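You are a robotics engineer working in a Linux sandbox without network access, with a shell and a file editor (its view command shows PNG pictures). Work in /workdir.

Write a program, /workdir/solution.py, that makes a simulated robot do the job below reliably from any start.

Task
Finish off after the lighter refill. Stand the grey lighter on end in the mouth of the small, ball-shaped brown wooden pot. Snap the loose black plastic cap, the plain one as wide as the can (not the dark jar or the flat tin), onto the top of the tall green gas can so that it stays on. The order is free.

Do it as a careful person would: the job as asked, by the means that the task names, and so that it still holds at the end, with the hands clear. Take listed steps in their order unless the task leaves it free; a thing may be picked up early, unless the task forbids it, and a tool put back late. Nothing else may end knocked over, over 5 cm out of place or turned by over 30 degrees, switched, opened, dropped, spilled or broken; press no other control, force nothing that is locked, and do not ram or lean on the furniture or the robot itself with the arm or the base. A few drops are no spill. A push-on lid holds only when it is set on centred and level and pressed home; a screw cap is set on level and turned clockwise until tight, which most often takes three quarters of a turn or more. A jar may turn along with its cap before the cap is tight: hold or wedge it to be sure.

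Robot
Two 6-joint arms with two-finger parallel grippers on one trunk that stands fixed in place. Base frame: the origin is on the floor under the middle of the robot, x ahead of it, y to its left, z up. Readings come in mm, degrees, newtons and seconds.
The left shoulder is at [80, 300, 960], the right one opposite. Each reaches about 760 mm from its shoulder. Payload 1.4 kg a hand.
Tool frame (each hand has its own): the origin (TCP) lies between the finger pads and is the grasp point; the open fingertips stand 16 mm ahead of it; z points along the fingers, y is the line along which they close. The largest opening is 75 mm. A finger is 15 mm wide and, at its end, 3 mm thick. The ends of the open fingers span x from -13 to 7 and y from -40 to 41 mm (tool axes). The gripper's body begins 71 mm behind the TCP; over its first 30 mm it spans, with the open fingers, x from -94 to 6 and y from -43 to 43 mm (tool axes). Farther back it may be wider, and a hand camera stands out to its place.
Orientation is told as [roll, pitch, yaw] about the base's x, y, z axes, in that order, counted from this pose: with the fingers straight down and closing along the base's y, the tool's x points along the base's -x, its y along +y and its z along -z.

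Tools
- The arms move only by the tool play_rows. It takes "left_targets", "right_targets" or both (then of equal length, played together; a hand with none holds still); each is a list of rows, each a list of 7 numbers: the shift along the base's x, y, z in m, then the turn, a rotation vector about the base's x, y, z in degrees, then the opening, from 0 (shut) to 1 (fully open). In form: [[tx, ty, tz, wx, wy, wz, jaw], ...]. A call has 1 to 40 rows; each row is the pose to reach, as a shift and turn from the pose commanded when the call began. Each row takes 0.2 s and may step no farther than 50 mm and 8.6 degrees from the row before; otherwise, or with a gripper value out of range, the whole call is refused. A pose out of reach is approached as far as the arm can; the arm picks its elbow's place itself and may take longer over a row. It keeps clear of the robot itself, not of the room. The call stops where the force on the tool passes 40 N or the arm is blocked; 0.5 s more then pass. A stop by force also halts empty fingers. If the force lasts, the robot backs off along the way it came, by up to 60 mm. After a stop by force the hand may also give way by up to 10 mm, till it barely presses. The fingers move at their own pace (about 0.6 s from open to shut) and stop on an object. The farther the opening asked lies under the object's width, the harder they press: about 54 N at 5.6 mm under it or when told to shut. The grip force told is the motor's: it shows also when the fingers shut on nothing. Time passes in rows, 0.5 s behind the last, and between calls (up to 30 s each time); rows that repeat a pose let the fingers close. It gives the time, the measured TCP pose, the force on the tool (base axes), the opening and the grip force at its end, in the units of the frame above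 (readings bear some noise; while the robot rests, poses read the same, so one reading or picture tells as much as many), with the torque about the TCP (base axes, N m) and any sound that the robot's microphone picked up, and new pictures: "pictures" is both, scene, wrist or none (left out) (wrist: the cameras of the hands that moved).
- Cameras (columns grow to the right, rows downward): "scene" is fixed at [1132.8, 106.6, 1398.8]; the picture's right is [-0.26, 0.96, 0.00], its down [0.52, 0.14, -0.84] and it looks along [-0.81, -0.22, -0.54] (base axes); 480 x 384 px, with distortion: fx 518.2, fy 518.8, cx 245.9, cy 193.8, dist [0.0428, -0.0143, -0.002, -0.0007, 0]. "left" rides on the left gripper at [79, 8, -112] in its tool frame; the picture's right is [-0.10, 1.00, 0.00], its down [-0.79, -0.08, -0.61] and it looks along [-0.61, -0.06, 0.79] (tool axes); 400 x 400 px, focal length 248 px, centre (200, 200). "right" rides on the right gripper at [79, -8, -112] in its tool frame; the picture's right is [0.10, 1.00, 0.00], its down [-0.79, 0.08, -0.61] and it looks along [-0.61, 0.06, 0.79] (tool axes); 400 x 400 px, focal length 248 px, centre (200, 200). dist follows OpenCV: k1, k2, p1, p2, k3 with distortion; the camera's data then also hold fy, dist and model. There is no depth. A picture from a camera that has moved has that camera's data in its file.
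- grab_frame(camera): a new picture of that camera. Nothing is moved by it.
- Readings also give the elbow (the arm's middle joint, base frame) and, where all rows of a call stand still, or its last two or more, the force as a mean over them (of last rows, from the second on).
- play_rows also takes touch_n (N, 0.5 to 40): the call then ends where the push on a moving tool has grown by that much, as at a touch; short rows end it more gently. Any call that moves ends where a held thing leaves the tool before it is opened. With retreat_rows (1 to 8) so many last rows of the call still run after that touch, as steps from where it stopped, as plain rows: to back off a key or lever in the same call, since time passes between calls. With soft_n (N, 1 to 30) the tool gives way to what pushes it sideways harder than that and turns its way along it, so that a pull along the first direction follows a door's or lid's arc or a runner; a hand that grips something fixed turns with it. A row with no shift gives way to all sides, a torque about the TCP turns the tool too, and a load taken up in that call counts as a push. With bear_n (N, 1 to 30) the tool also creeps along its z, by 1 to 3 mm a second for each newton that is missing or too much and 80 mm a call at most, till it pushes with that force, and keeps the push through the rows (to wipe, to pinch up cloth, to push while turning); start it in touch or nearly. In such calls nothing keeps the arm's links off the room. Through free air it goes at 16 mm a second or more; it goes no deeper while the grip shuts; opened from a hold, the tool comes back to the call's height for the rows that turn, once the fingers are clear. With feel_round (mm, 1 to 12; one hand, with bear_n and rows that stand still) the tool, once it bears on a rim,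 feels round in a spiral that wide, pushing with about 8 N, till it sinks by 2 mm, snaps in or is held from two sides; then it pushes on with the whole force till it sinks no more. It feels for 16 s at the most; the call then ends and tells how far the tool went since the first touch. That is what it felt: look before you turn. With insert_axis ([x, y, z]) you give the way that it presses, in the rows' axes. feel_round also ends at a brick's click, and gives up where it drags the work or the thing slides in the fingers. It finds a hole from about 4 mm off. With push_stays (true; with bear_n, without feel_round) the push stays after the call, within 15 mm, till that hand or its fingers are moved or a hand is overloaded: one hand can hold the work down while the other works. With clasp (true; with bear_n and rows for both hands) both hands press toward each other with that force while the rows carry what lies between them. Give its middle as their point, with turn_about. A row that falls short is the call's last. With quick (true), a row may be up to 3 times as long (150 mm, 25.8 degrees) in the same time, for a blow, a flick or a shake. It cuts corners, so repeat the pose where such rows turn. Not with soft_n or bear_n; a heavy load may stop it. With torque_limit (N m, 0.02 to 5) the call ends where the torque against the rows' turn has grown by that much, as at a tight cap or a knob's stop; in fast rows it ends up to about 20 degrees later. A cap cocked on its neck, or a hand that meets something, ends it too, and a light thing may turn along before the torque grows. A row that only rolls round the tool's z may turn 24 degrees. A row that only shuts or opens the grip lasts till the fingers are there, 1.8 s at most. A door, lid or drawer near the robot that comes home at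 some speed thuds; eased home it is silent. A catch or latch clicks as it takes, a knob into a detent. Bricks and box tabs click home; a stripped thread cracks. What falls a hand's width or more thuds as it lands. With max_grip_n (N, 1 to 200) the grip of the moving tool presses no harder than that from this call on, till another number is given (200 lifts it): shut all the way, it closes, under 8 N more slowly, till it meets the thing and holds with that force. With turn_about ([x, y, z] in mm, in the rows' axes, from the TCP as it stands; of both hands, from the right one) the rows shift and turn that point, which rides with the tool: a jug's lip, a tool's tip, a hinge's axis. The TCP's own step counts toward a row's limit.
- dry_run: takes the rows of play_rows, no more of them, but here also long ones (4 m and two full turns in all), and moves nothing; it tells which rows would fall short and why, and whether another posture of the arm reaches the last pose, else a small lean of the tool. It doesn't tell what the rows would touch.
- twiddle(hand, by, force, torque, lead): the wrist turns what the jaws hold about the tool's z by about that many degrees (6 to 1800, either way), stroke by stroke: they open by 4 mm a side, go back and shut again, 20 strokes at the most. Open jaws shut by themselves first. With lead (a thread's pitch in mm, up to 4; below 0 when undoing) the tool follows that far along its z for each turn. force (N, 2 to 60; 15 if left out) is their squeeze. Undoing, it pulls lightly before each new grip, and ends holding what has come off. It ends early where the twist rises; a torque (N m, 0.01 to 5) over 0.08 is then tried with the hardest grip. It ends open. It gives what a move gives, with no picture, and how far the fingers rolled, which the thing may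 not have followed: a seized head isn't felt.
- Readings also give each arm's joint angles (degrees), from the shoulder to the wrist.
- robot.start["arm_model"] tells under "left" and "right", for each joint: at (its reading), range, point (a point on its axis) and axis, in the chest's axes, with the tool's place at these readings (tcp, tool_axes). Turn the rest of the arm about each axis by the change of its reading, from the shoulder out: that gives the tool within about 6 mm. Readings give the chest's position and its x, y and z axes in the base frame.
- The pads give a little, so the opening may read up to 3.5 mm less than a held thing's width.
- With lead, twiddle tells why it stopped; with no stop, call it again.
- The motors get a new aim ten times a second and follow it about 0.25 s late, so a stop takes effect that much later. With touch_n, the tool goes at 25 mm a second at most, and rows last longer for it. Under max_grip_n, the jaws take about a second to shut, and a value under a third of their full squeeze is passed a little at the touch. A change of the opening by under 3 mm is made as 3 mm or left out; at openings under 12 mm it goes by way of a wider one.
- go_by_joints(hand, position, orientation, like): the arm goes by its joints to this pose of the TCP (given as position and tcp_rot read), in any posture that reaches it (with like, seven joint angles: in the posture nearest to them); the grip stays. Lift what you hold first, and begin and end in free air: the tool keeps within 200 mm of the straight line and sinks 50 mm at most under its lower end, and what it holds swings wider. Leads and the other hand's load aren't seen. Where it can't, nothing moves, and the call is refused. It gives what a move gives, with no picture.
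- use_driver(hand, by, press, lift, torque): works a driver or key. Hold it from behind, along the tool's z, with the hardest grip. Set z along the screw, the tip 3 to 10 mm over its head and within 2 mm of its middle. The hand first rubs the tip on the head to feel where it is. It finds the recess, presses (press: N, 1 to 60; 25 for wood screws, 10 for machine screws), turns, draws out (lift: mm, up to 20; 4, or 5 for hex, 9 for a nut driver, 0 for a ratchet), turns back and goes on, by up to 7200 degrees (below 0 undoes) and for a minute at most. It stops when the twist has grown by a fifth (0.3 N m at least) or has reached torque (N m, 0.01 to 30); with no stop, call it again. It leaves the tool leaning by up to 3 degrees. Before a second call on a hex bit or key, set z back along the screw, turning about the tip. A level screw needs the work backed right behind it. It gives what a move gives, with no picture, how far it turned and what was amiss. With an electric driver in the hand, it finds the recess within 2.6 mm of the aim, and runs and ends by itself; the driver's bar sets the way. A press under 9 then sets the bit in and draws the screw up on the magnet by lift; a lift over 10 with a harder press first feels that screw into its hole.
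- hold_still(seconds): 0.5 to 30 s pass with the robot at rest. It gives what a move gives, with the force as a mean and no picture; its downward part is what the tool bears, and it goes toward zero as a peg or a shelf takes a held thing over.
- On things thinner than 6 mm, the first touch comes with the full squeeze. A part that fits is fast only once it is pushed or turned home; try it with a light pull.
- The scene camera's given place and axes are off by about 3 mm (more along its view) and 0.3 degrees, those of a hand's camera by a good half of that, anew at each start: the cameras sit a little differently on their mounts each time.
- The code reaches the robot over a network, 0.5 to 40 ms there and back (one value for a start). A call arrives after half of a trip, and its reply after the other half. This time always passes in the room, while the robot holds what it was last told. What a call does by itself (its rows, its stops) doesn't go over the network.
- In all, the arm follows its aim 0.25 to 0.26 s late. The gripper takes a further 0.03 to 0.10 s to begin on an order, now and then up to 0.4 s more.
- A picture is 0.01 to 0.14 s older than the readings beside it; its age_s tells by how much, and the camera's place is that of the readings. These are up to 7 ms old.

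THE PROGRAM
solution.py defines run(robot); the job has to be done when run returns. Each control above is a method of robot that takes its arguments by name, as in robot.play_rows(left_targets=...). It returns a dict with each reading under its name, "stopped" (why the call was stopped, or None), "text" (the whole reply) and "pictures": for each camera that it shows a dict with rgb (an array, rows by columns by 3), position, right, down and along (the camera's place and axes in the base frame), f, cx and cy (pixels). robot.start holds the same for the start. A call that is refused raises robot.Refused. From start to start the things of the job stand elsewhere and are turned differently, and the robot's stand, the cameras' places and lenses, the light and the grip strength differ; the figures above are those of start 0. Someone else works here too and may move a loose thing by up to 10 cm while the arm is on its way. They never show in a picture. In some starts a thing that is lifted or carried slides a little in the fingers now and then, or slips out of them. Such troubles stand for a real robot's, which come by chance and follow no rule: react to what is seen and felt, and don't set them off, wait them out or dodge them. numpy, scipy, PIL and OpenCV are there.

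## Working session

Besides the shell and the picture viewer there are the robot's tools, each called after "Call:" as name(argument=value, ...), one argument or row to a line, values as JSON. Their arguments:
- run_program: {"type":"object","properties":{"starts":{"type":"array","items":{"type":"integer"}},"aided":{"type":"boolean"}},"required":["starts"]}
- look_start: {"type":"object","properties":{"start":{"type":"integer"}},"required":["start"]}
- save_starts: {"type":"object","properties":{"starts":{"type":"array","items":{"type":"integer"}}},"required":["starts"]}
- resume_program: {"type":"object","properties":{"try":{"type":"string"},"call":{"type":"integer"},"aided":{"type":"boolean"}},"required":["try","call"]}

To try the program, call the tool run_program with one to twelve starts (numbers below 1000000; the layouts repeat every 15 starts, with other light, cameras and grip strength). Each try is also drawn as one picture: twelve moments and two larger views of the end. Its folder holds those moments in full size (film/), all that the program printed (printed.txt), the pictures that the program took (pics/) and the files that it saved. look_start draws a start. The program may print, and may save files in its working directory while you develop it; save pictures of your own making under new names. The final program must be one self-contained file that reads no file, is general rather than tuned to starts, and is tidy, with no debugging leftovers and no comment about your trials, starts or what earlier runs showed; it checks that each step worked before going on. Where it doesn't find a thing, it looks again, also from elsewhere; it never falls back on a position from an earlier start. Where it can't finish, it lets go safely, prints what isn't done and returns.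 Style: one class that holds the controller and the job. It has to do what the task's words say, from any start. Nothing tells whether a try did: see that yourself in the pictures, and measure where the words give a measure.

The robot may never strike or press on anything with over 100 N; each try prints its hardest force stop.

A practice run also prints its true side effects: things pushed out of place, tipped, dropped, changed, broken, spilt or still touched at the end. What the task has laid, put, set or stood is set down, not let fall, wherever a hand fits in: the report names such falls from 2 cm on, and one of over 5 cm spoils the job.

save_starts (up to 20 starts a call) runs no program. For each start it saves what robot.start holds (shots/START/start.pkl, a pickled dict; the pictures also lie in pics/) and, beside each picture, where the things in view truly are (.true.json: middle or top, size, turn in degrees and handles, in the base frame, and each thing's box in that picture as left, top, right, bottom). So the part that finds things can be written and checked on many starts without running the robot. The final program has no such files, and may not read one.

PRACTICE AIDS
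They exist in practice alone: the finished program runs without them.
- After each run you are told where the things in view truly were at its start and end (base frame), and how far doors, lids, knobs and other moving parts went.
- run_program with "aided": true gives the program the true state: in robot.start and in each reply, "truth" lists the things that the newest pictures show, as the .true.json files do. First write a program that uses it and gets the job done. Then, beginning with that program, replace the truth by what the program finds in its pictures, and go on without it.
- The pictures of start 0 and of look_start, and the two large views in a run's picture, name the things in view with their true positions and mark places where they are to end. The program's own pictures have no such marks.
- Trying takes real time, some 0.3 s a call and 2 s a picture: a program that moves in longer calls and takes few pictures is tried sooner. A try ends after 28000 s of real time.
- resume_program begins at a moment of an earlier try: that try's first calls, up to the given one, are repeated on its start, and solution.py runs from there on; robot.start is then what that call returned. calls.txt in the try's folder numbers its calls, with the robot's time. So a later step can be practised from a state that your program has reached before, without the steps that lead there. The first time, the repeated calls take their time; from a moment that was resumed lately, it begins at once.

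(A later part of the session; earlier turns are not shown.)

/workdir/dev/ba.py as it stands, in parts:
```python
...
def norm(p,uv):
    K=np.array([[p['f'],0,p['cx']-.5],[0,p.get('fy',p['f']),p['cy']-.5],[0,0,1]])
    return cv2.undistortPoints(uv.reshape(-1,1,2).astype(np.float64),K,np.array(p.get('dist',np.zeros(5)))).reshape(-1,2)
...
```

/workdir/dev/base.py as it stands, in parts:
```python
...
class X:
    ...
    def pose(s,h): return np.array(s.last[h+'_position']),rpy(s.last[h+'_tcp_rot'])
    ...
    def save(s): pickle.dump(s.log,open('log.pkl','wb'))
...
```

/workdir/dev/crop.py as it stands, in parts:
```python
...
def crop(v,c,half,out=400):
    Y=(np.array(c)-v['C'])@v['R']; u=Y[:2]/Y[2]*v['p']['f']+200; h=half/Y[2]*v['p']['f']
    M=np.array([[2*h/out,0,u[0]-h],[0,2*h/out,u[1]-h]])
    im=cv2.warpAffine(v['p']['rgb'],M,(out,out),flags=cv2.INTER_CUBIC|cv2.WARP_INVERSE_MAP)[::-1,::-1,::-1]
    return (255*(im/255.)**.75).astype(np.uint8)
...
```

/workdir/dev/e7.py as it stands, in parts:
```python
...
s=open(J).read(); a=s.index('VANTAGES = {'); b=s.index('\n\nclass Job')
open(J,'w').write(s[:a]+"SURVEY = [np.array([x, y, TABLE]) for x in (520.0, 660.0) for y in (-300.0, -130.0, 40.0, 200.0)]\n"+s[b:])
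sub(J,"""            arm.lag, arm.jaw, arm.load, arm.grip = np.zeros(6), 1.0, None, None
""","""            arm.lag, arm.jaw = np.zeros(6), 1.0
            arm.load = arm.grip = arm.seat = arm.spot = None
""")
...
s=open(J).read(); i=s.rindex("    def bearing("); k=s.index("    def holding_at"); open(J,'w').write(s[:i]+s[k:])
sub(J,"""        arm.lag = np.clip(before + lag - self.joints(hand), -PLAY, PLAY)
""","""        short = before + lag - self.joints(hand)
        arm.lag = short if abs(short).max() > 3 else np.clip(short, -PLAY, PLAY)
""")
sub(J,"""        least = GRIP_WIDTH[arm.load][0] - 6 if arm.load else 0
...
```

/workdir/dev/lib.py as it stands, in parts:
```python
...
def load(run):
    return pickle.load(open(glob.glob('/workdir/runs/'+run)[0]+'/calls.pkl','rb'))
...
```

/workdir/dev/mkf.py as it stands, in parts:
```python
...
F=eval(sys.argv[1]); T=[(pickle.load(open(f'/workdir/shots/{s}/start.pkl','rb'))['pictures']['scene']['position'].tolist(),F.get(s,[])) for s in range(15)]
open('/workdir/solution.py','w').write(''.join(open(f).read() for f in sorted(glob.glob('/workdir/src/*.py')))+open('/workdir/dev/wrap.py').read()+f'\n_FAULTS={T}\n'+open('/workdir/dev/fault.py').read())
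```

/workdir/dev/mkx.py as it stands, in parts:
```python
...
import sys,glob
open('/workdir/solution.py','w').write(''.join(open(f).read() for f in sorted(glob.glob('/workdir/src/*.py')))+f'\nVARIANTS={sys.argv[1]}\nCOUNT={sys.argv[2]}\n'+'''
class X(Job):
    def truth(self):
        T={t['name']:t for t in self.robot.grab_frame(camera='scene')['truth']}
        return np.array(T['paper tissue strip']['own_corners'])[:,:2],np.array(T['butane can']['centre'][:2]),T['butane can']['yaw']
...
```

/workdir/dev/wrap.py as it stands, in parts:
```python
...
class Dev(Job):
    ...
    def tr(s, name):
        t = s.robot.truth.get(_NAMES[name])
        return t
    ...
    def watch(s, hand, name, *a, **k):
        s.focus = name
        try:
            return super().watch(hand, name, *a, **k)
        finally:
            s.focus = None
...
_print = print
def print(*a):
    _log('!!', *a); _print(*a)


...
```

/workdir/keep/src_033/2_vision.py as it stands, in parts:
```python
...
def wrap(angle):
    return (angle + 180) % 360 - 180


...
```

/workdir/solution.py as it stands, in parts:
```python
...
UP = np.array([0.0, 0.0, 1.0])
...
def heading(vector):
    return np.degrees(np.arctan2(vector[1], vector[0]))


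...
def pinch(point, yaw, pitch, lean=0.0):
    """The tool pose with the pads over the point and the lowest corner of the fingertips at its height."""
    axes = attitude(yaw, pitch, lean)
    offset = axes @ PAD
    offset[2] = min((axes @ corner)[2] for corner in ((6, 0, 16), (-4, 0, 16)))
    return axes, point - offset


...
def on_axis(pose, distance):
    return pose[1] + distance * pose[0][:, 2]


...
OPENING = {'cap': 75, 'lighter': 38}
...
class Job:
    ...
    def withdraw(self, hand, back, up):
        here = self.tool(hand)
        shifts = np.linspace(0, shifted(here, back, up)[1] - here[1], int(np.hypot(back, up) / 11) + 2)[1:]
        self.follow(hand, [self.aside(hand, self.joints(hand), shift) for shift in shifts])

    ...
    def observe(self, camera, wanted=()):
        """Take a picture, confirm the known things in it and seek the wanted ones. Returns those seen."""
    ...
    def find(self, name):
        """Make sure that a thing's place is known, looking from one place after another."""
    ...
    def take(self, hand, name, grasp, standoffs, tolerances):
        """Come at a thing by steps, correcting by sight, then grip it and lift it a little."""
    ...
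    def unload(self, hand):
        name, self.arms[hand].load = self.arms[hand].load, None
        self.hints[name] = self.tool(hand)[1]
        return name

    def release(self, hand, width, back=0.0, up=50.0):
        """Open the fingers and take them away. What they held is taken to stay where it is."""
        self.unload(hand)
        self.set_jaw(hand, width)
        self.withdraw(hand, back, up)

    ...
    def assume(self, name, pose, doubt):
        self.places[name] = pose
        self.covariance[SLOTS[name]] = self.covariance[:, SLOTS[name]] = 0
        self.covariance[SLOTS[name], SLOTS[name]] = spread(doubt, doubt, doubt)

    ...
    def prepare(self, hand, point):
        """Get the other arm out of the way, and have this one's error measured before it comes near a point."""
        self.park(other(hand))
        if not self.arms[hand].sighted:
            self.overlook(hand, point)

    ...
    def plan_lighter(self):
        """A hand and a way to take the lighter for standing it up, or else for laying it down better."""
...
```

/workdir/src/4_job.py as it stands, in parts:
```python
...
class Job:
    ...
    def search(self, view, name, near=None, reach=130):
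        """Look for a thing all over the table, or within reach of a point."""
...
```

View /workdir/v/a.png

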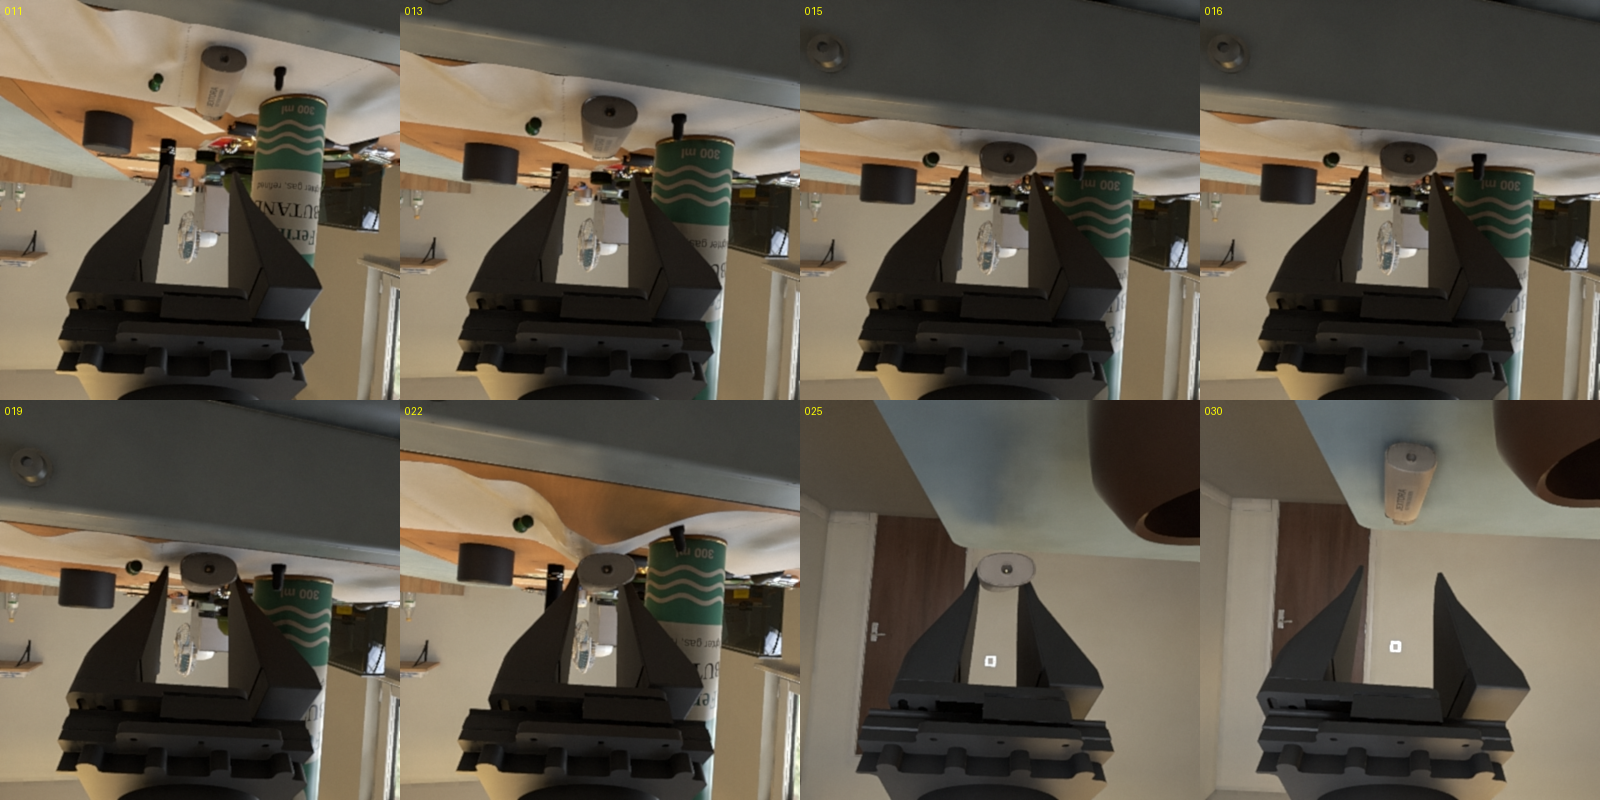

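```bash
cd /workdir && cat > dev/lift.py <<'E'
"""For each try: the pictures at the last standoff, just before the first lighter grasp, and after the lift."""
import glob, json, os, sys
import numpy as np
def frames(run):
    pics = sorted(p for p in glob.glob(run + '/pics/*.png') if not os.path.basename(p).startswith('000'))
    calls = [l.split() for l in open(run + '/calls.txt')]
    grabs = [i for i, c in enumerate(calls) if c[3] == 'grab_frame']
    if len(grabs) != len(pics): return None
    info = [json.load(open(p[:-4] + '.json')) for p in pics]
    for k in range(3, len(pics)):
        i = grabs[k]
        if 'scene' in pics[k] or 'scene' in pics[k - 1]: continue
        if grabs[k] - grabs[k - 1] == 3:
            dz = info[k]['position'][2] - info[k - 1]['position'][2]
            dxy = np.hypot(*(np.array(info[k]['position'])[:2] - info[k - 1]['position'][:2]))
            if 15 < dz < 45 and dxy < 15:
                j = min(range(max(k - 9, 0), k), key=lambda j: np.linalg.norm(np.array(info[j]['position']) - info[k]['position']))
                return pics[j], pics[k - 1], pics[k]
if __name__ == '__main__':
    from PIL import Image, ImageDraw
    runs = [r for t in sys.argv[2:] for r in sorted(glob.glob(f'runs/{t}*'))]
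    which = int(sys.argv[1])
    tiles = []
    for r in runs:
        f = frames(r)
        if not f: print('none', r); continue
        p = Image.open(f[which]).crop((100, 70, 300, 200))
        ImageDraw.Draw(p).text((2, 2), r[5:8] + ' ' + r[14:], fill='yellow')
        tiles.append(p)
    cols = 8
    im = Image.new('RGB', (200 * cols, 130 * -(-len(tiles) // cols)))
    for i, p in enumerate(tiles): im.paste(p, (i % cols * 200, i // cols * 130))
    im.save('v/a.png'); print(len(tiles))
E
python3 dev/lift.py 2 027 029 034 036 039 042
```

```text
58
```

View /workdir/v/a.png

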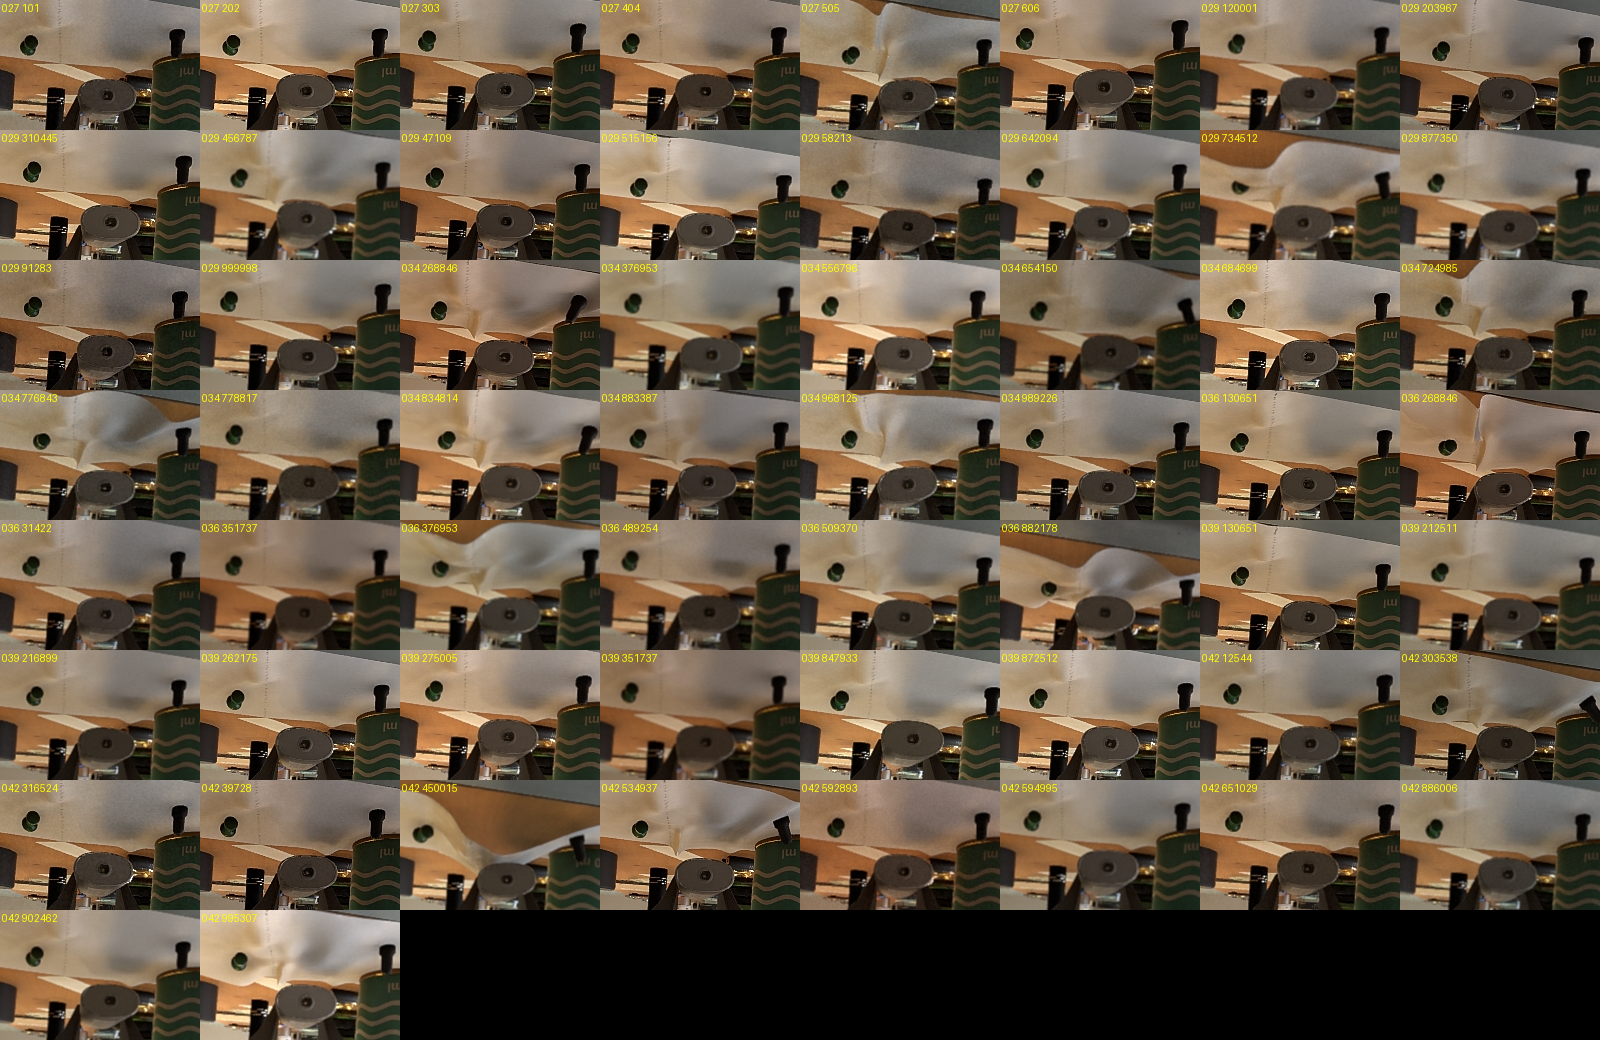

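```bash
cd /workdir && python3 - <<'E'
import sys; sys.path.insert(0,'dev')
from lift import *
from PIL import Image, ImageDraw
runs=['042_start450015','042_start995307','042_start534937','042_start594995','039_start275005','039_start262175']
im=Image.new('RGB',(1500,1000))
for i,r in enumerate(runs):
    f=frames('runs/'+r)
    for j,k in enumerate((0,1)):
        box=(110,70,276,153) if k==0 else (110,115,276,198)
        p=Image.open(f[k]).crop(box).resize((500,250),Image.LANCZOS)
        ImageDraw.Draw(p).text((2,2),r,fill='yellow'); im.paste(p,(i%3*500,i//3*500+j*250))
im.save('v/a.png')
E
head -c 2500 runs/039_start275005/log.txt; cat dev/wrap.py
```

```text
   [1 scene] search can ok merit 0.91 m 0.91 sh 1.00 sur 0.6 tw [4.2, -3.0, -9.4] at [500.2, 154.7, 869.0]
   [1 scene] search cap ok merit 0.99 m 0.99 sh 1.00 sur 0.2 tw [1.5, -6.9, 4.6] at [603.1, -8.8, 778.5]
   [1 scene] search pot ok merit 0.84 m 0.84 sh 1.00 sur 1.0 tw [-7.9, 10.0, -21.7] at [574.0, -248.5, 785.0]
   [1 scene] search torch ok merit 0.84 m 0.84 sh 1.00 sur 0.3 tw [1.5, 6.3, 3.0] at [667.5, 58.5, 818.4]
== fetch_lighter []
== find ['lighter']
== overlook ['right']
#2 t=6.4 play_rows right n=23  [399.2, 14.2, 993.3] [0.5, -21.4, 42.4] w 75.1 F [-4.3, -4.1, -2.4]   | miss [1.5, 3.0, -1.8]
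   [3 right] track cap ok merit 0.99 m 0.99 sh 1.00 sur 1.6 tw [-1.4, 31.1, 12.1] at [601.3, -6.2, 778.5]
   [3 right] track can ok merit 0.91 m 0.91 sh 1.00 sur 1.6 tw [8.8, 3.1, 0.7] at [498.4, 159.6, 869.0]
   [3 right] search lighter ok merit 0.89 m 0.89 sh 1.00 sur 1.0 tw [-2.3, 4.6, 0.6] at [477.4, 91.2, 767.3] hd 5.1
== seek_spots []
== overlook ['right']
#4 t=14.4 play_rows right n=19  [434.4, -264.8, 996.0] [1.8, -14.8, 2.7] w 75.1 F [4.3, 1.0, 1.0]   | miss [-2.7, -0.6, -1.3]
   [5 right] track cap ok merit 0.99 m 0.99 sh 1.00 sur 1.7 tw [-3.8, -10.5, -4.1] at [599.4, -4.2, 778.5]
   [5 right] track pot ok merit 0.91 m 0.91 sh 1.00 sur 1.3 tw [-0.9, -2.4, -1.6] at [569.1, -245.0, 785.0]
== take ['right', 'lighter']
#6 t=17.2 play_rows right n=3 {'max_grip_n': 200} [434.3, -264.8, 996.0] [1.8, -14.8, 2.7] w 38.1 F [2.7, 0.6, 1.0]   | miss [0.0, 0.0, 0.0]
#7 t=22.8 play_rows right n=25  [435.9, 97.3, 851.0] [7.1, -53.4, -1.0] w 38.1 F [0.3, 1.1, 1.8]   | miss [-1.8, 0.6, -0.6]
   [8 right] track lighter ok merit 0.85 m 0.85 sh 1.00 sur 0.9 tw [0.6, 1.3, 0.3] at [473.5, 92.6, 767.3] hd 5.4
#9 t=25.5 play_rows right n=9  [462.9, 108.3, 816.1] [9.3, -54.0, -2.7] w 38.1 F [-4.2, -4.2, 1.8]   | miss [1.1, 0.3, 0.7]
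   [10 right] track lighter ok merit 0.93 m 0.93 sh 1.00 sur 1.2 tw [1.9, -0.4, 0.3] at [473.3, 92.5, 767.3] hd 5.4
#11 t=27.0 play_rows right n=3  [464.7, 106.8, 795.0] [8.5, -53.8, -2.3] w 38.1 F [-0.7, -0.6, 1.9]   | miss [0.8, -0.2, -0.1]
   [12 right] track lighter ok merit 0.89 m 0.89 sh 0.98 sur 0.6 tw [0.2, 0.2, 0.1] at [473.2, 92.4, 767.3] hd 5.4
== settle ['right']
   [13 right] track lighter ok merit 0.88 m 0.88 sh 0.98 sur 0.8 tw [0.4, 0.1, 0.0] at [473.3, 92.4, 767.3] hd 5.4
#14 t=28.6 play_rows right n=2  [463.7, 109.6, 790.6] [7.9, -53.8, -1.4] w 38.1 F [-1.7, -3.4, 1.8]   | miss [0.9, 2.7, 1.0]
   [15 right] track lighter o

# ---- dev wrapper
import pickle as _pk, time as _time, traceback as _tb
_NAMES = {'can': 'butane can', 'cap': 'can cap', 'pot': 'small wooden pot', 'lighter': 'pocket lighter', 'torch': 'pocket torch'}
_LOG = []
def _log(*a):
    _LOG.append(' '.join(str(x) for x in a))
def _r(v, n=1):
    return np.round(np.array(v, float), n).tolist()


class _Rob:
    def __init__(s, robot):
        s.r, s.start, s.Refused, s.calls, s.truth, s.t = robot, robot.start, robot.Refused, [], {}, 0
        s.note(robot.start)
    def note(s, o):
        for t in o.get('truth') or []:
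            s.truth[t['name']] = t
        s.t = o.get('t', s.t)
    def __getattr__(s, name):
        def call(**k):
            o = getattr(s.r, name)(**k)
            s.calls.append((name, k, o)); s.note(o)
            if name != 'grab_frame':
                h = 'left' if 'left_targets' in k else 'right'
                rows = k.get(h + '_targets') or []
                _log(f'#{len(s.calls)} t={s.t} {name} {h} n={len(rows)}', {a: b for a, b in k.items() if 'targets' not in a} or '', o[h + '_position'], o[h + '_tcp_rot'], 'w', o[h + '_grip_width'], 'F', o[h + '_force'], o['stopped'] or '', o.get('heard') or '')
            return o
        return call


class Dev(Job):
    def __init__(s, robot):
        s.shots = []; s.moves = []
        super().__init__(robot)
    def look(s, camera):
        s._ov = []
        s.shots.append([len(s.robot.calls) + 1, camera, None, s._ov])
        v = super().look(camera)
        s.shots[-1][2] = np.clip(np.square(v.image) - 8, 0, 255).astype(np.uint8)
        return v
    def draw(s, view, name, fit, ok):
        if hasattr(fit, 'pose'):
            s._ov.append((name, ok, fit.merit, [project(view, p)[0] for _, p, _ in outline(view, view.shapes[name], fit.pose)]))
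    def tr(s, name):
        t = s.robot.truth.get(_NAMES[name])
        return t
    def say(s, how, view, name, ok):
        fit = _LAST[0]
        msg = f'   [{len(s.robot.calls)} {view.hand or "scene"}] {how} {name} {"ok" if ok else "NO"} merit {fit.merit:.2f}'
        if hasattr(fit, 'pose'):
            msg += f' m {fit.match:.2f} sh {fit.shown:.2f} sur {fit.surprise:.1f} tw {_r(fit.twist[3:])}'
        if name in s.places:
            p = s.places[name]
            c = on_axis(p, BULK[name][1] / 2)
            msg += f' at {_r(c)}'
            if name == 'lighter': msg += f' hd {heading(p[0][:, 2]):.1f}'
            t = s.tr(name)
            if t and 'centre' in t:
                msg += f' err {_r((c - t["centre"])[:2])} true {t["centre"]} tilt {t.get("tilt")}'
                if name == 'lighter': msg += f' {t["yaw"] + 90}'
        if how == 'search' or name == s.focus or s.focus is None and (ok or fit.shown > 0.15) and name != "torch": _log(msg)
    def track(s, view, name):
        ok = super().track(view, name); s.say('track', view, name, ok); s._ov.append((name, ok) + _LAST[1]); return ok
    def search(s, view, name, *a, **k):
        ok = super().search(view, name, *a, **k); s.say('search', view, name, ok); s._ov.append((name, ok) + _LAST[1]); return ok
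    def drive(s, hand, path, **k):
        j0 = s.joints(hand)
        try:
            return super().drive(hand, path, **k)
        finally:
            arm = s.arms[hand]
            _LOG[-1] += f' | miss {_r(twist_between(forward(arm, path[-1])[0], forward(arm, s.joints(hand))[0])[3:])}'
            s.moves.append((hand, j0, path[-1], s.joints(hand), len(path), k))
    def check_cap(s, hand):
        _log('== check_cap')
        try:
            return super().check_cap(hand)
        finally:
            _log(f'   ONCAN {s.capped} merit {_LAST[0].merit:.2f}')
    focus = None
    def watch(s, hand, name, *a, **k):
        s.focus = name
        try:
            return super().watch(hand, name, *a, **k)
        finally:
            s.focus = None
    def check_grip(s, view):
        arm = s.arms[view.hand]; name = arm.load; seat = arm.seat
        try:
            return super().check_grip(view)
        finally:
            fit = _LAST[0]; s._ov.append((name, fit.merit > .45) + _LAST[1])
            _log(f'   [{len(s.robot.calls)}] grip {name} merit {fit.merit:.2f}', f'steady {_PREV[0].merit:.2f}', f'tw {_r(fit.twist)}' if hasattr(fit, 'pose') else '', 'SLID' if arm.seat is not seat else '', 'foot', _r(arm.grip[1]), 'pitch', _r(np.degrees(np.arctan2(-arm.grip[0][0, 2], -arm.grip[0][2, 2]))), s.trs(name, compose(s.tool(view.hand), arm.grip)))
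    def trs(s, name, p):
        t = s.tr(name)
        return f'err {_r(on_axis(p, BULK[name][1] / 2) - t["centre"])} true {t["centre"]} tilt {t["tilt"]}' if t else ''


def _trace(name):
    def f(s, *a, **k):
        _log('==', name, [x for x in a if isinstance(x, str)])
        return getattr(Job, name)(s, *a, **k)
    setattr(Dev, name, f)
for _n in 'find take release fetch_cap seat_cap press_cap fetch_lighter seek_spots set_down let_go check_lighter lay_lighter stand_lighter settle overlook recover review'.split():
    if hasattr(Job, _n): _trace(_n)

_LAST = [None, None]; _PREV = [None]
_locate = locate
def locate(view, name, *a, **k):
    _PREV[0] = _LAST[0]
    fit = _LAST[0] = _locate(view, name, *a, **k)
    _LAST[1] = (fit.merit, [project(view, p)[0] for _, p, _ in outline(view, view.shapes[name], fit.pose)] if hasattr(fit, 'pose') else [])
    return fit

_print = print
def print(*a):
    _log('!!', *a); _print(*a)


def run(robot):
    rob = _Rob(robot); job = Dev(rob); t0 = _time.process_time()
    try:
        job.run()
        job.observe('scene')
    except Exception:
        print(_tb.format_exc())
    finally:
        _print('t', rob.t, 'calls', len(rob.calls), 'pics', len(job.shots), 'cpu', round(_time.process_time() - t0))
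        open('log.txt', 'w').write('\n'.join(_LOG) + '\n')
        _pk.dump(dict(start=robot.start, calls=rob.calls, moves=job.moves), open('calls.pkl', 'wb'))
        _pk.dump(job.shots, open('shots.pkl', 'wb'))
```

View /workdir/v/a.png

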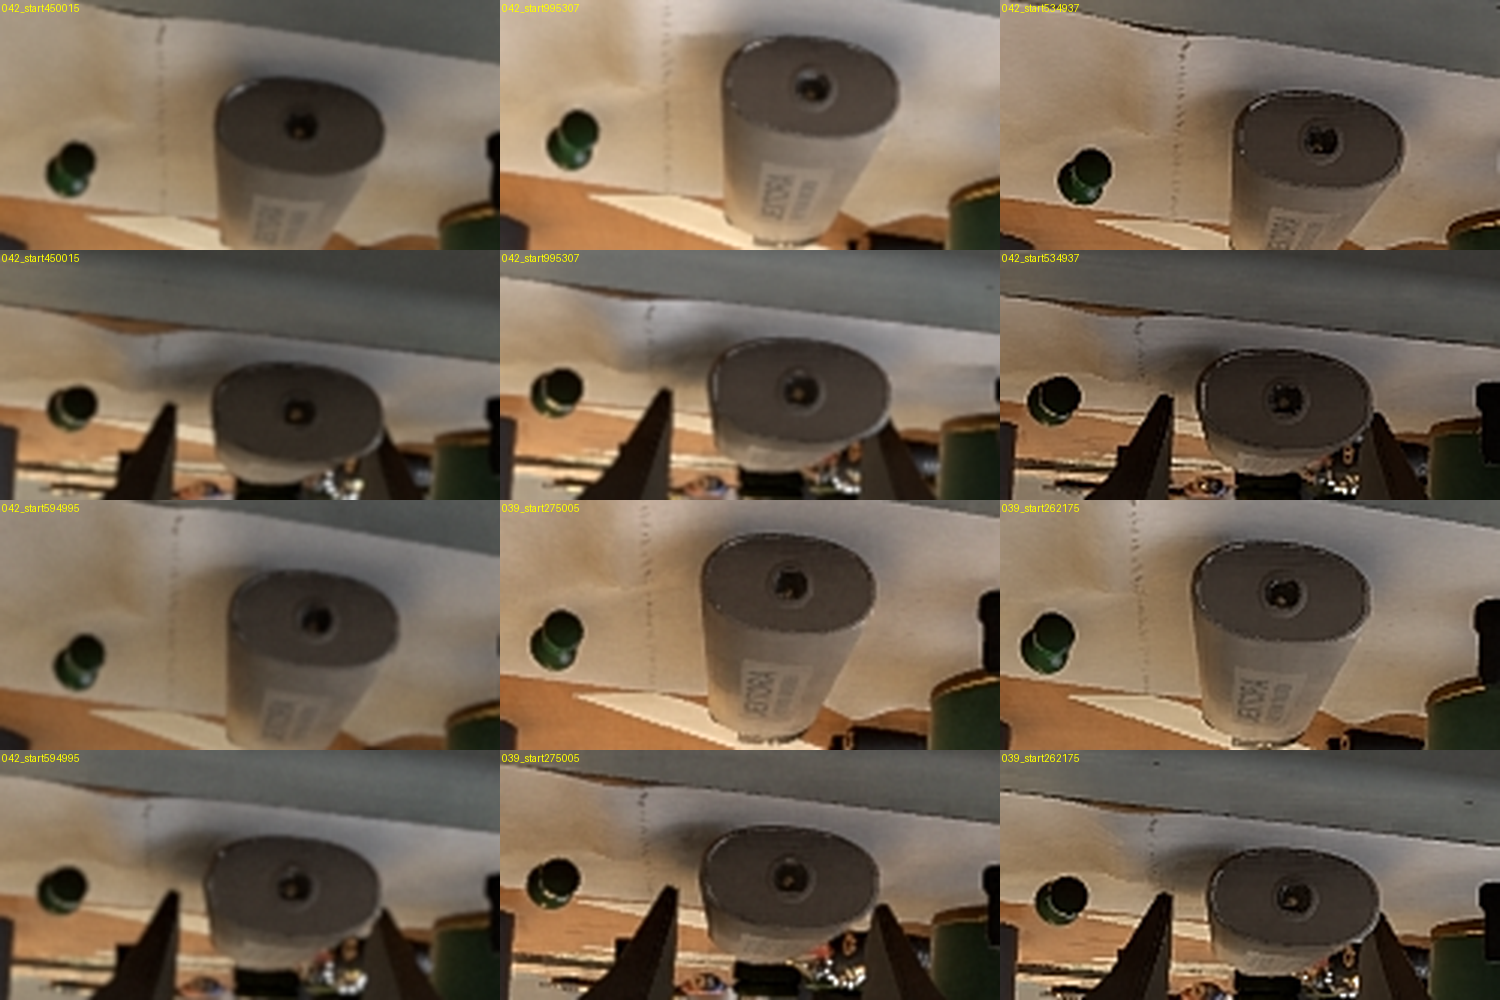

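```bash
cd /workdir && cat > dev/gp.py <<'E'
import glob, re, sys, ast
import numpy as np
caught = '027_start505 029_start456787 029_start734512 034_start268846 034_start724985 034_start776843 034_start834814 034_start968125 036_start268846 036_start376953 036_start882178'.split()
maybe = '034_start654150 034_start883387 039_start847933'.split()
rows = []
for r in [r for t in sys.argv[1:] for r in sorted(glob.glob(f'runs/{t}*'))]:
    L = open(r + '/log.txt').read().split('\n')
    k = next(i for i, l in enumerate(L) if 'grip lighter' in l)
    foot = np.array(ast.literal_eval(re.search(r'foot (\[.*?\])', L[k]).group(1)))
    pitch = float(re.search(r'pitch (\S+)', L[k]).group(1))
    tw = re.search(r'tw (\[.*?\])', L[k]).group(1)
    a = np.radians(pitch); axis = np.array([-np.sin(a), 0, -np.cos(a)])
    down = np.array([axis[2], 0, -axis[0]]); down *= np.sign(down[2])
    depth = max((np.array(c) - foot) @ down for c in ((6, 0, 16), (-4, 0, 16)))
    alongd = (np.array((3, 0, 12)) - foot) @ axis
    rd = [l for l in L[:k] if l.startswith('#')][-3:]
    P = [np.array(ast.literal_eval(re.findall(r'(\[.*?\])', l)[0])) for l in rd]
    w = re.search(r' w (\S+)', rd[-1]).group(1)
    rows.append((depth, f"{r[5:]:18} {'CAUGHT' if r[5:] in caught else 'maybe ' if r[5:] in maybe else '      '} depth {depth:.1f} along {alongd:.1f} pitch {pitch} w {w} close {np.round(P[1]-P[0],1)} tw {tw}"))
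for _, l in sorted(rows): print(l)
E
python3 dev/gp.py 027 029 034 036 039
```

```text
027_start606              depth 3.2 along 46.1 pitch 142.6 w 23.9 close [2.9 1.3 2.1] tw [1.4, -1.4, -1.2, -0.8, -0.0, 0.9]
029_start310445           depth 3.4 along 41.8 pitch 142.1 w 24.0 close [0.3 0.1 0.2] tw [0.0, -0.7, 0.1, 0.4, -0.0, -0.7]
039_start275005           depth 3.4 along 42.8 pitch 142.3 w 24.0 close [0.6 0.  0.5] tw [-0.3, -0.8, 0.1, 0.8, 0.3, -1.4]
029_start456787    CAUGHT depth 3.6 along 38.5 pitch 141.0 w 23.8 close [-0.4  0.2 -0.5] tw [0.0, -0.7, -0.0, 2.8, 0.5, -3.7]
027_start303              depth 3.8 along 42.2 pitch 142.4 w 23.8 close [0.1 0.1 0. ] tw [1.9, -2.2, -0.3, 0.4, 0.8, -0.4]
034_start968125    CAUGHT depth 4.0 along 41.8 pitch 142.5 w 23.8 close [1.2 1.5 1.1] tw [0.8, -1.0, -1.4, -0.9, 0.5, -1.9]
036_start509370           depth 4.1 along 41.7 pitch 142.4 w 23.8 close [ 0.3 -0.8 -0.1] tw [0.1, 3.2, -0.1, 2.6, -0.1, -5.5]
034_start778817           depth 4.1 along 43.2 pitch 142.2 w 23.9 close [0.5 0.3 0.4] tw [0.0, -3.2, -1.0, 0.5, 0.5, -1.3]
034_start654150    maybe  depth 4.2 along 39.1 pitch 140.7 w 24.0 close [-0.7  0.6 -0.9] tw [-0.2, -1.2, 0.4, 0.6, 0.7, -0.4]
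027_start101              depth 4.3 along 42.2 pitch 142.0 w 23.8 close [-0.6  0.5 -0.4] tw [-0.1, 3.6, -0.1, 3.2, -0.5, -6.3]
034_start556796           depth 4.4 along 41.9 pitch 142.4 w 23.8 close [ 0.1 -0.3 -0.4] tw [-0.2, 0.2, -0.7, 3.2, -0.2, -7.1]
029_start642094           depth 4.4 along 38.6 pitch 141.4 w 23.8 close [-0.4 -0.5 -0.8] tw [-0.7, -6.9, 0.7, 0.3, -0.4, -0.8]
034_start834814    CAUGHT depth 4.4 along 40.8 pitch 142.4 w 23.9 close [ 0.1 -0.2  0.1] tw [-1.1, -1.1, -0.6, 0.8, 0.1, -1.8]
029_start120001           depth 4.5 along 38.9 pitch 141.3 w 23.8 close [0.1 1.4 0.4] tw [-0.8, -7.6, -0.2, 0.9, -0.1, -1.6]
034_start724985    CAUGHT depth 4.5 along 41.2 pitch 142.0 w 23.8 close [-0.1 -0.4  0.1] tw [1.3, 11.5, -0.9, 3.2, -0.1, -7.9]
029_start877350           depth 4.6 along 43.7 pitch 142.1 w 23.9 close [ 1.4  0.2 -0.4] tw [-1.0, 0.4, 0.9, 2.6, 0.0, -5.6]
039_start262175           depth 4.6 along 39.3 pitch 141.4 w 23.8 close [ 0.2 -0.2 -0.1] tw [-1.2, -0.7, 0.7, -0.1, 0.0, 0.5]
034_start883387    maybe  depth 4.6 along 42.1 pitch 142.1 w 24.0 close [ 0.9  1.  -0.2] tw [-0.6, -1.6, -1.0, -0.3, 0.4, 0.5]
027_start505       CAUGHT depth 4.7 along 39.5 pitch 141.0 w 24.1 close [-0.1 -0.1 -0.3] tw [0.6, 5.5, -0.5, 3.0, 1.2, -2.9]
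029_start999998           depth 4.7 along 43.0 pitch 142.6 w 23.8 close [1.3 1.3 0.8] tw [-0.4, 0.4, 0.7, 3.2, 0.1, -7.1]
029_start91283            depth 4.8 along 38.6 pitch 140.6 w 23.9 close [ 0.2 -0.2  0. ] tw [-1.3, -9.0, -1.0, 0.7, 0.2, -2.0]
039_start351737           depth 4.8 along 38.8 pitch 140.2 w 24.0 close [-1.3 -0.1 -1.6] tw [-0.5, -0.0, -0.3, 4.2, 0.3, -9.1]
034_start268846    CAUGHT depth 4.8 along 41.6 pitch 142.4 w 23.8 close [-0.3  0.4 -0.3] tw [-0.4, 11.4, 0.1, 3.3, -0.2, -7.6]
039_start872512           depth 4.9 along 39.8 pitch 141.6 w 23.9 close [ 0.  -0.4 -0.2] tw [-0.6, -2.9, 0.8, -0.4, -0.3, 0.1]
034_start776843    CAUGHT depth 5.0 along 42.7 pitch 142.4 w 24.1 close [-0.1 -1.1 -0.2] tw [0.9, -1.7, -0.9, 2.9, 0.9, -5.6]
029_start734512    CAUGHT depth 5.0 along 40.5 pitch 142.0 w 24.1 close [ 0.7 -0.7 -0.3] tw [0.5, 0.5, -0.0, 3.5, -0.1, -8.4]
029_start58213            depth 5.0 along 40.2 pitch 141.3 w 23.7 close [-0.4 -0.5 -1. ] tw [0.3, 0.5, -0.5, 4.9, -0.3, -8.9]
036_start31422            depth 5.2 along 38.1 pitch 140.1 w 24.1 close [-0.7  0.5 -0.6] tw [0.5, 1.1, -0.4, 3.5, 0.1, -9.2]
036_start351737           depth 5.2 along 38.6 pitch 140.3 w 24.0 close [ 0.  -0.1 -0.1] tw [-0.2, 5.9, 0.2, 3.2, -0.1, -7.5]
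029_start515156           depth 5.2 along 42.8 pitch 142.1 w 23.9 close [-0.2 -0.1 -1.2] tw [0.6, 0.4, -0.1, 3.0, -0.2, -6.4]
036_start489254           depth 5.3 along 41.5 pitch 142.3 w 24.0 close [1.1 1.7 0. ] tw [0.4, 4.7, -0.5, 2.8, -0.2, -7.2]
027_start404              depth 5.3 along 43.4 pitch 142.4 w 23.8 close [-0.1 -0.7 -0.8] tw [-1.6, 3.4, 0.4, -0.1, -0.6, -1.6]
036_start130651           depth 5.3 along 39.5 pitch 140.8 w 23.8 close [-0.3 -0.4 -0.8] tw [-1.1, -0.1, 0.2, -0.3, -0.4, 0.4]
039_start216899           depth 5.4 along 40.2 pitch 141.5 w 24.0 close [-0.4 -0.4 -0.7] tw [0.3, 5.1, -0.2, 3.1, -0.5, -7.7]
034_start989226           depth 5.5 along 44.8 pitch 142.4 w 23.9 close [ 0.7 -0.6 -0.4] tw [0.7, -2.2, -0.5, 0.4, -0.2, -0.4]
039_start847933    maybe  depth 5.5 along 41.9 pitch 142.2 w 23.9 close [ 0.  -0.4 -0.6] tw [-0.1, 0.9, 0.9, 0.4, -0.0, -1.5]
036_start268846    CAUGHT depth 5.5 along 39.6 pitch 141.3 w 23.8 close [-1.   1.4 -0.1] tw [0.3, 2.9, -0.8, 1.1, 0.4, -4.8]
034_start376953           depth 5.5 along 40.6 pitch 142.2 w 24.1 close [-0.9  0.8 -0.9] tw [-1.4, -2.8, -0.6, 4.2, 0.1, -8.1]
027_start202              depth 5.5 along 41.7 pitch 142.0 w 23.8 close [-0.5 -0.5 -1.4] tw [-0.7, 0.5, -0.2, 3.3, 0.1, -8.6]
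039_start212511           depth 5.6 along 37.9 pitch 141.0 w 23.8 close [ 0.2 -0.2 -0.1] tw [0.5, 10.8, 1.4, 3.2, -1.7, -8.6]
029_start47109            depth 5.6 along 39.0 pitch 141.0 w 23.9 close [-0.4  0.1 -0.8] tw [-0.7, -0.1, 0.7, -0.2, -0.0, 0.9]
036_start882178    CAUGHT depth 5.7 along 45.3 pitch 142.9 w 23.8 close [ 1.4 -0.7 -0.4] tw [1.1, -0.1, -0.6, 1.6, 0.1, -3.6]
034_start684699           depth 5.9 along 41.2 pitch 141.4 w 24.1 close [-0.7 -0.3 -1.2] tw [-0.8, 2.8, -0.3, -0.0, 0.3, 0.3]
036_start376953    CAUGHT depth 6.0 along 42.9 pitch 142.4 w 23.8 close [ 0.9 -0.6 -0.5] tw [-0.2, -0.2, -0.8, 3.9, 0.5, -7.8]
039_start130651           depth 6.3 along 38.6 pitch 140.8 w 24.1 close [-0.2 -0.4 -1. ] tw [1.1, -1.5, 0.0, 0.4, -0.7, -0.9]
029_start203967           depth 6.3 along 37.3 pitch 140.5 w 23.7 close [-1.3 -1.2 -1.8] tw [-1.5, -1.0, 0.9, -0.4, -1.1, 0.5]
```

```bash
cd /workdir && cat > dev/mkg.py <<'E'
"""Repeated first grasps: mkg.py "[(depth, opening, along), ...]" """
import sys, glob
src = ''.join(open(f).read() for f in sorted(glob.glob('/workdir/src/*.py'))) + open('/workdir/dev/wrap.py').read()
src += '''

PLAN = %s
class X(Dev):
    depth = 4.3
    def lighter_grasp(self, pose, distance, flip, pitch, lean):
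        point = on_axis(pose, distance) - (self.depth - 0.27 * abs(lean)) * UP
        return pinch(point, heading(pose[0][:, 2]) + flip, pitch, lean)
    def run(s):
        s.observe('scene', ['can', 'pot', 'cap', 'torch'])
        s.find('lighter')
        hand, way = s.plan_lighter()
        arm = s.arms[hand]
        s.prepare(hand, s.places['lighter'][1])
        out = []
        for k, (depth, opening, dist) in enumerate(PLAN):
            s.depth = depth; OPENING['lighter'] = opening
            try:
                s.take(hand, 'lighter', lambda: s.lighter_grasp(s.places['lighter'], dist, *way[1:]),
                       [(25, 65), (0, 25), (0, 4)], (4, 2, 1))
            except RuntimeError as e:
                _print(k, e); s.unload(hand) if arm.load else None
                if 'lighter' not in s.places: s.find('lighter')
                continue
            out.append((k, depth, opening, dist, s.shots[-2][2], s.shots[-1][2], s.opening(hand), s.tr('lighter'), s.robot.truth.get('paper tissue strip')))
            _pk.dump(out, open('trials.pkl', 'wb'))
            origin = arm.origin
            s.withdraw(hand, 0, -22)
            s.withdraw(hand, 0, -7.5)
            s.release(hand, opening, 0, 25)
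            s.assume('lighter', origin, 3)
            s.watch(hand, 'lighter')
Dev = X
''' % sys.argv[1]
open('/workdir/solution.py', 'w').write(src)
E
cat > dev/gs.py <<'E'
import glob, pickle, sys
from PIL import Image, ImageDraw
runs = sorted(glob.glob(f'runs/{sys.argv[1]}*'))
T = [pickle.load(open(r + '/trials.pkl', 'rb')) for r in runs]
n = max(t[-1][0] for t in T) + 1
im = Image.new('RGB', (200 * n, 130 * len(T)))
for j, (r, t) in enumerate(zip(runs, T)):
    for k, depth, op, dist, a, b, w, l, tis in t:
        p = Image.fromarray(b).crop((100, 70, 300, 200))
        ImageDraw.Draw(p).text((2, 2), f'{r[14:]} d{depth} o{op} a{dist} w{w}', fill='blue')
        if l: ImageDraw.Draw(p).text((2, 118), f"{l['centre']} {l.get('tilt')}", fill='yellow')
        im.paste(p, (200 * k, 130 * j))
im.save('v/a.png')
E
python3 dev/mkg.py "[(1,38,41),(2,38,41),(2,38,41),(3,38,41),(3,38,41),(4.3,38,41),(4.3,38,41),(5.5,38,41)]" && python3 -m py_compile solution.py && echo ok
```

```text
ok
```

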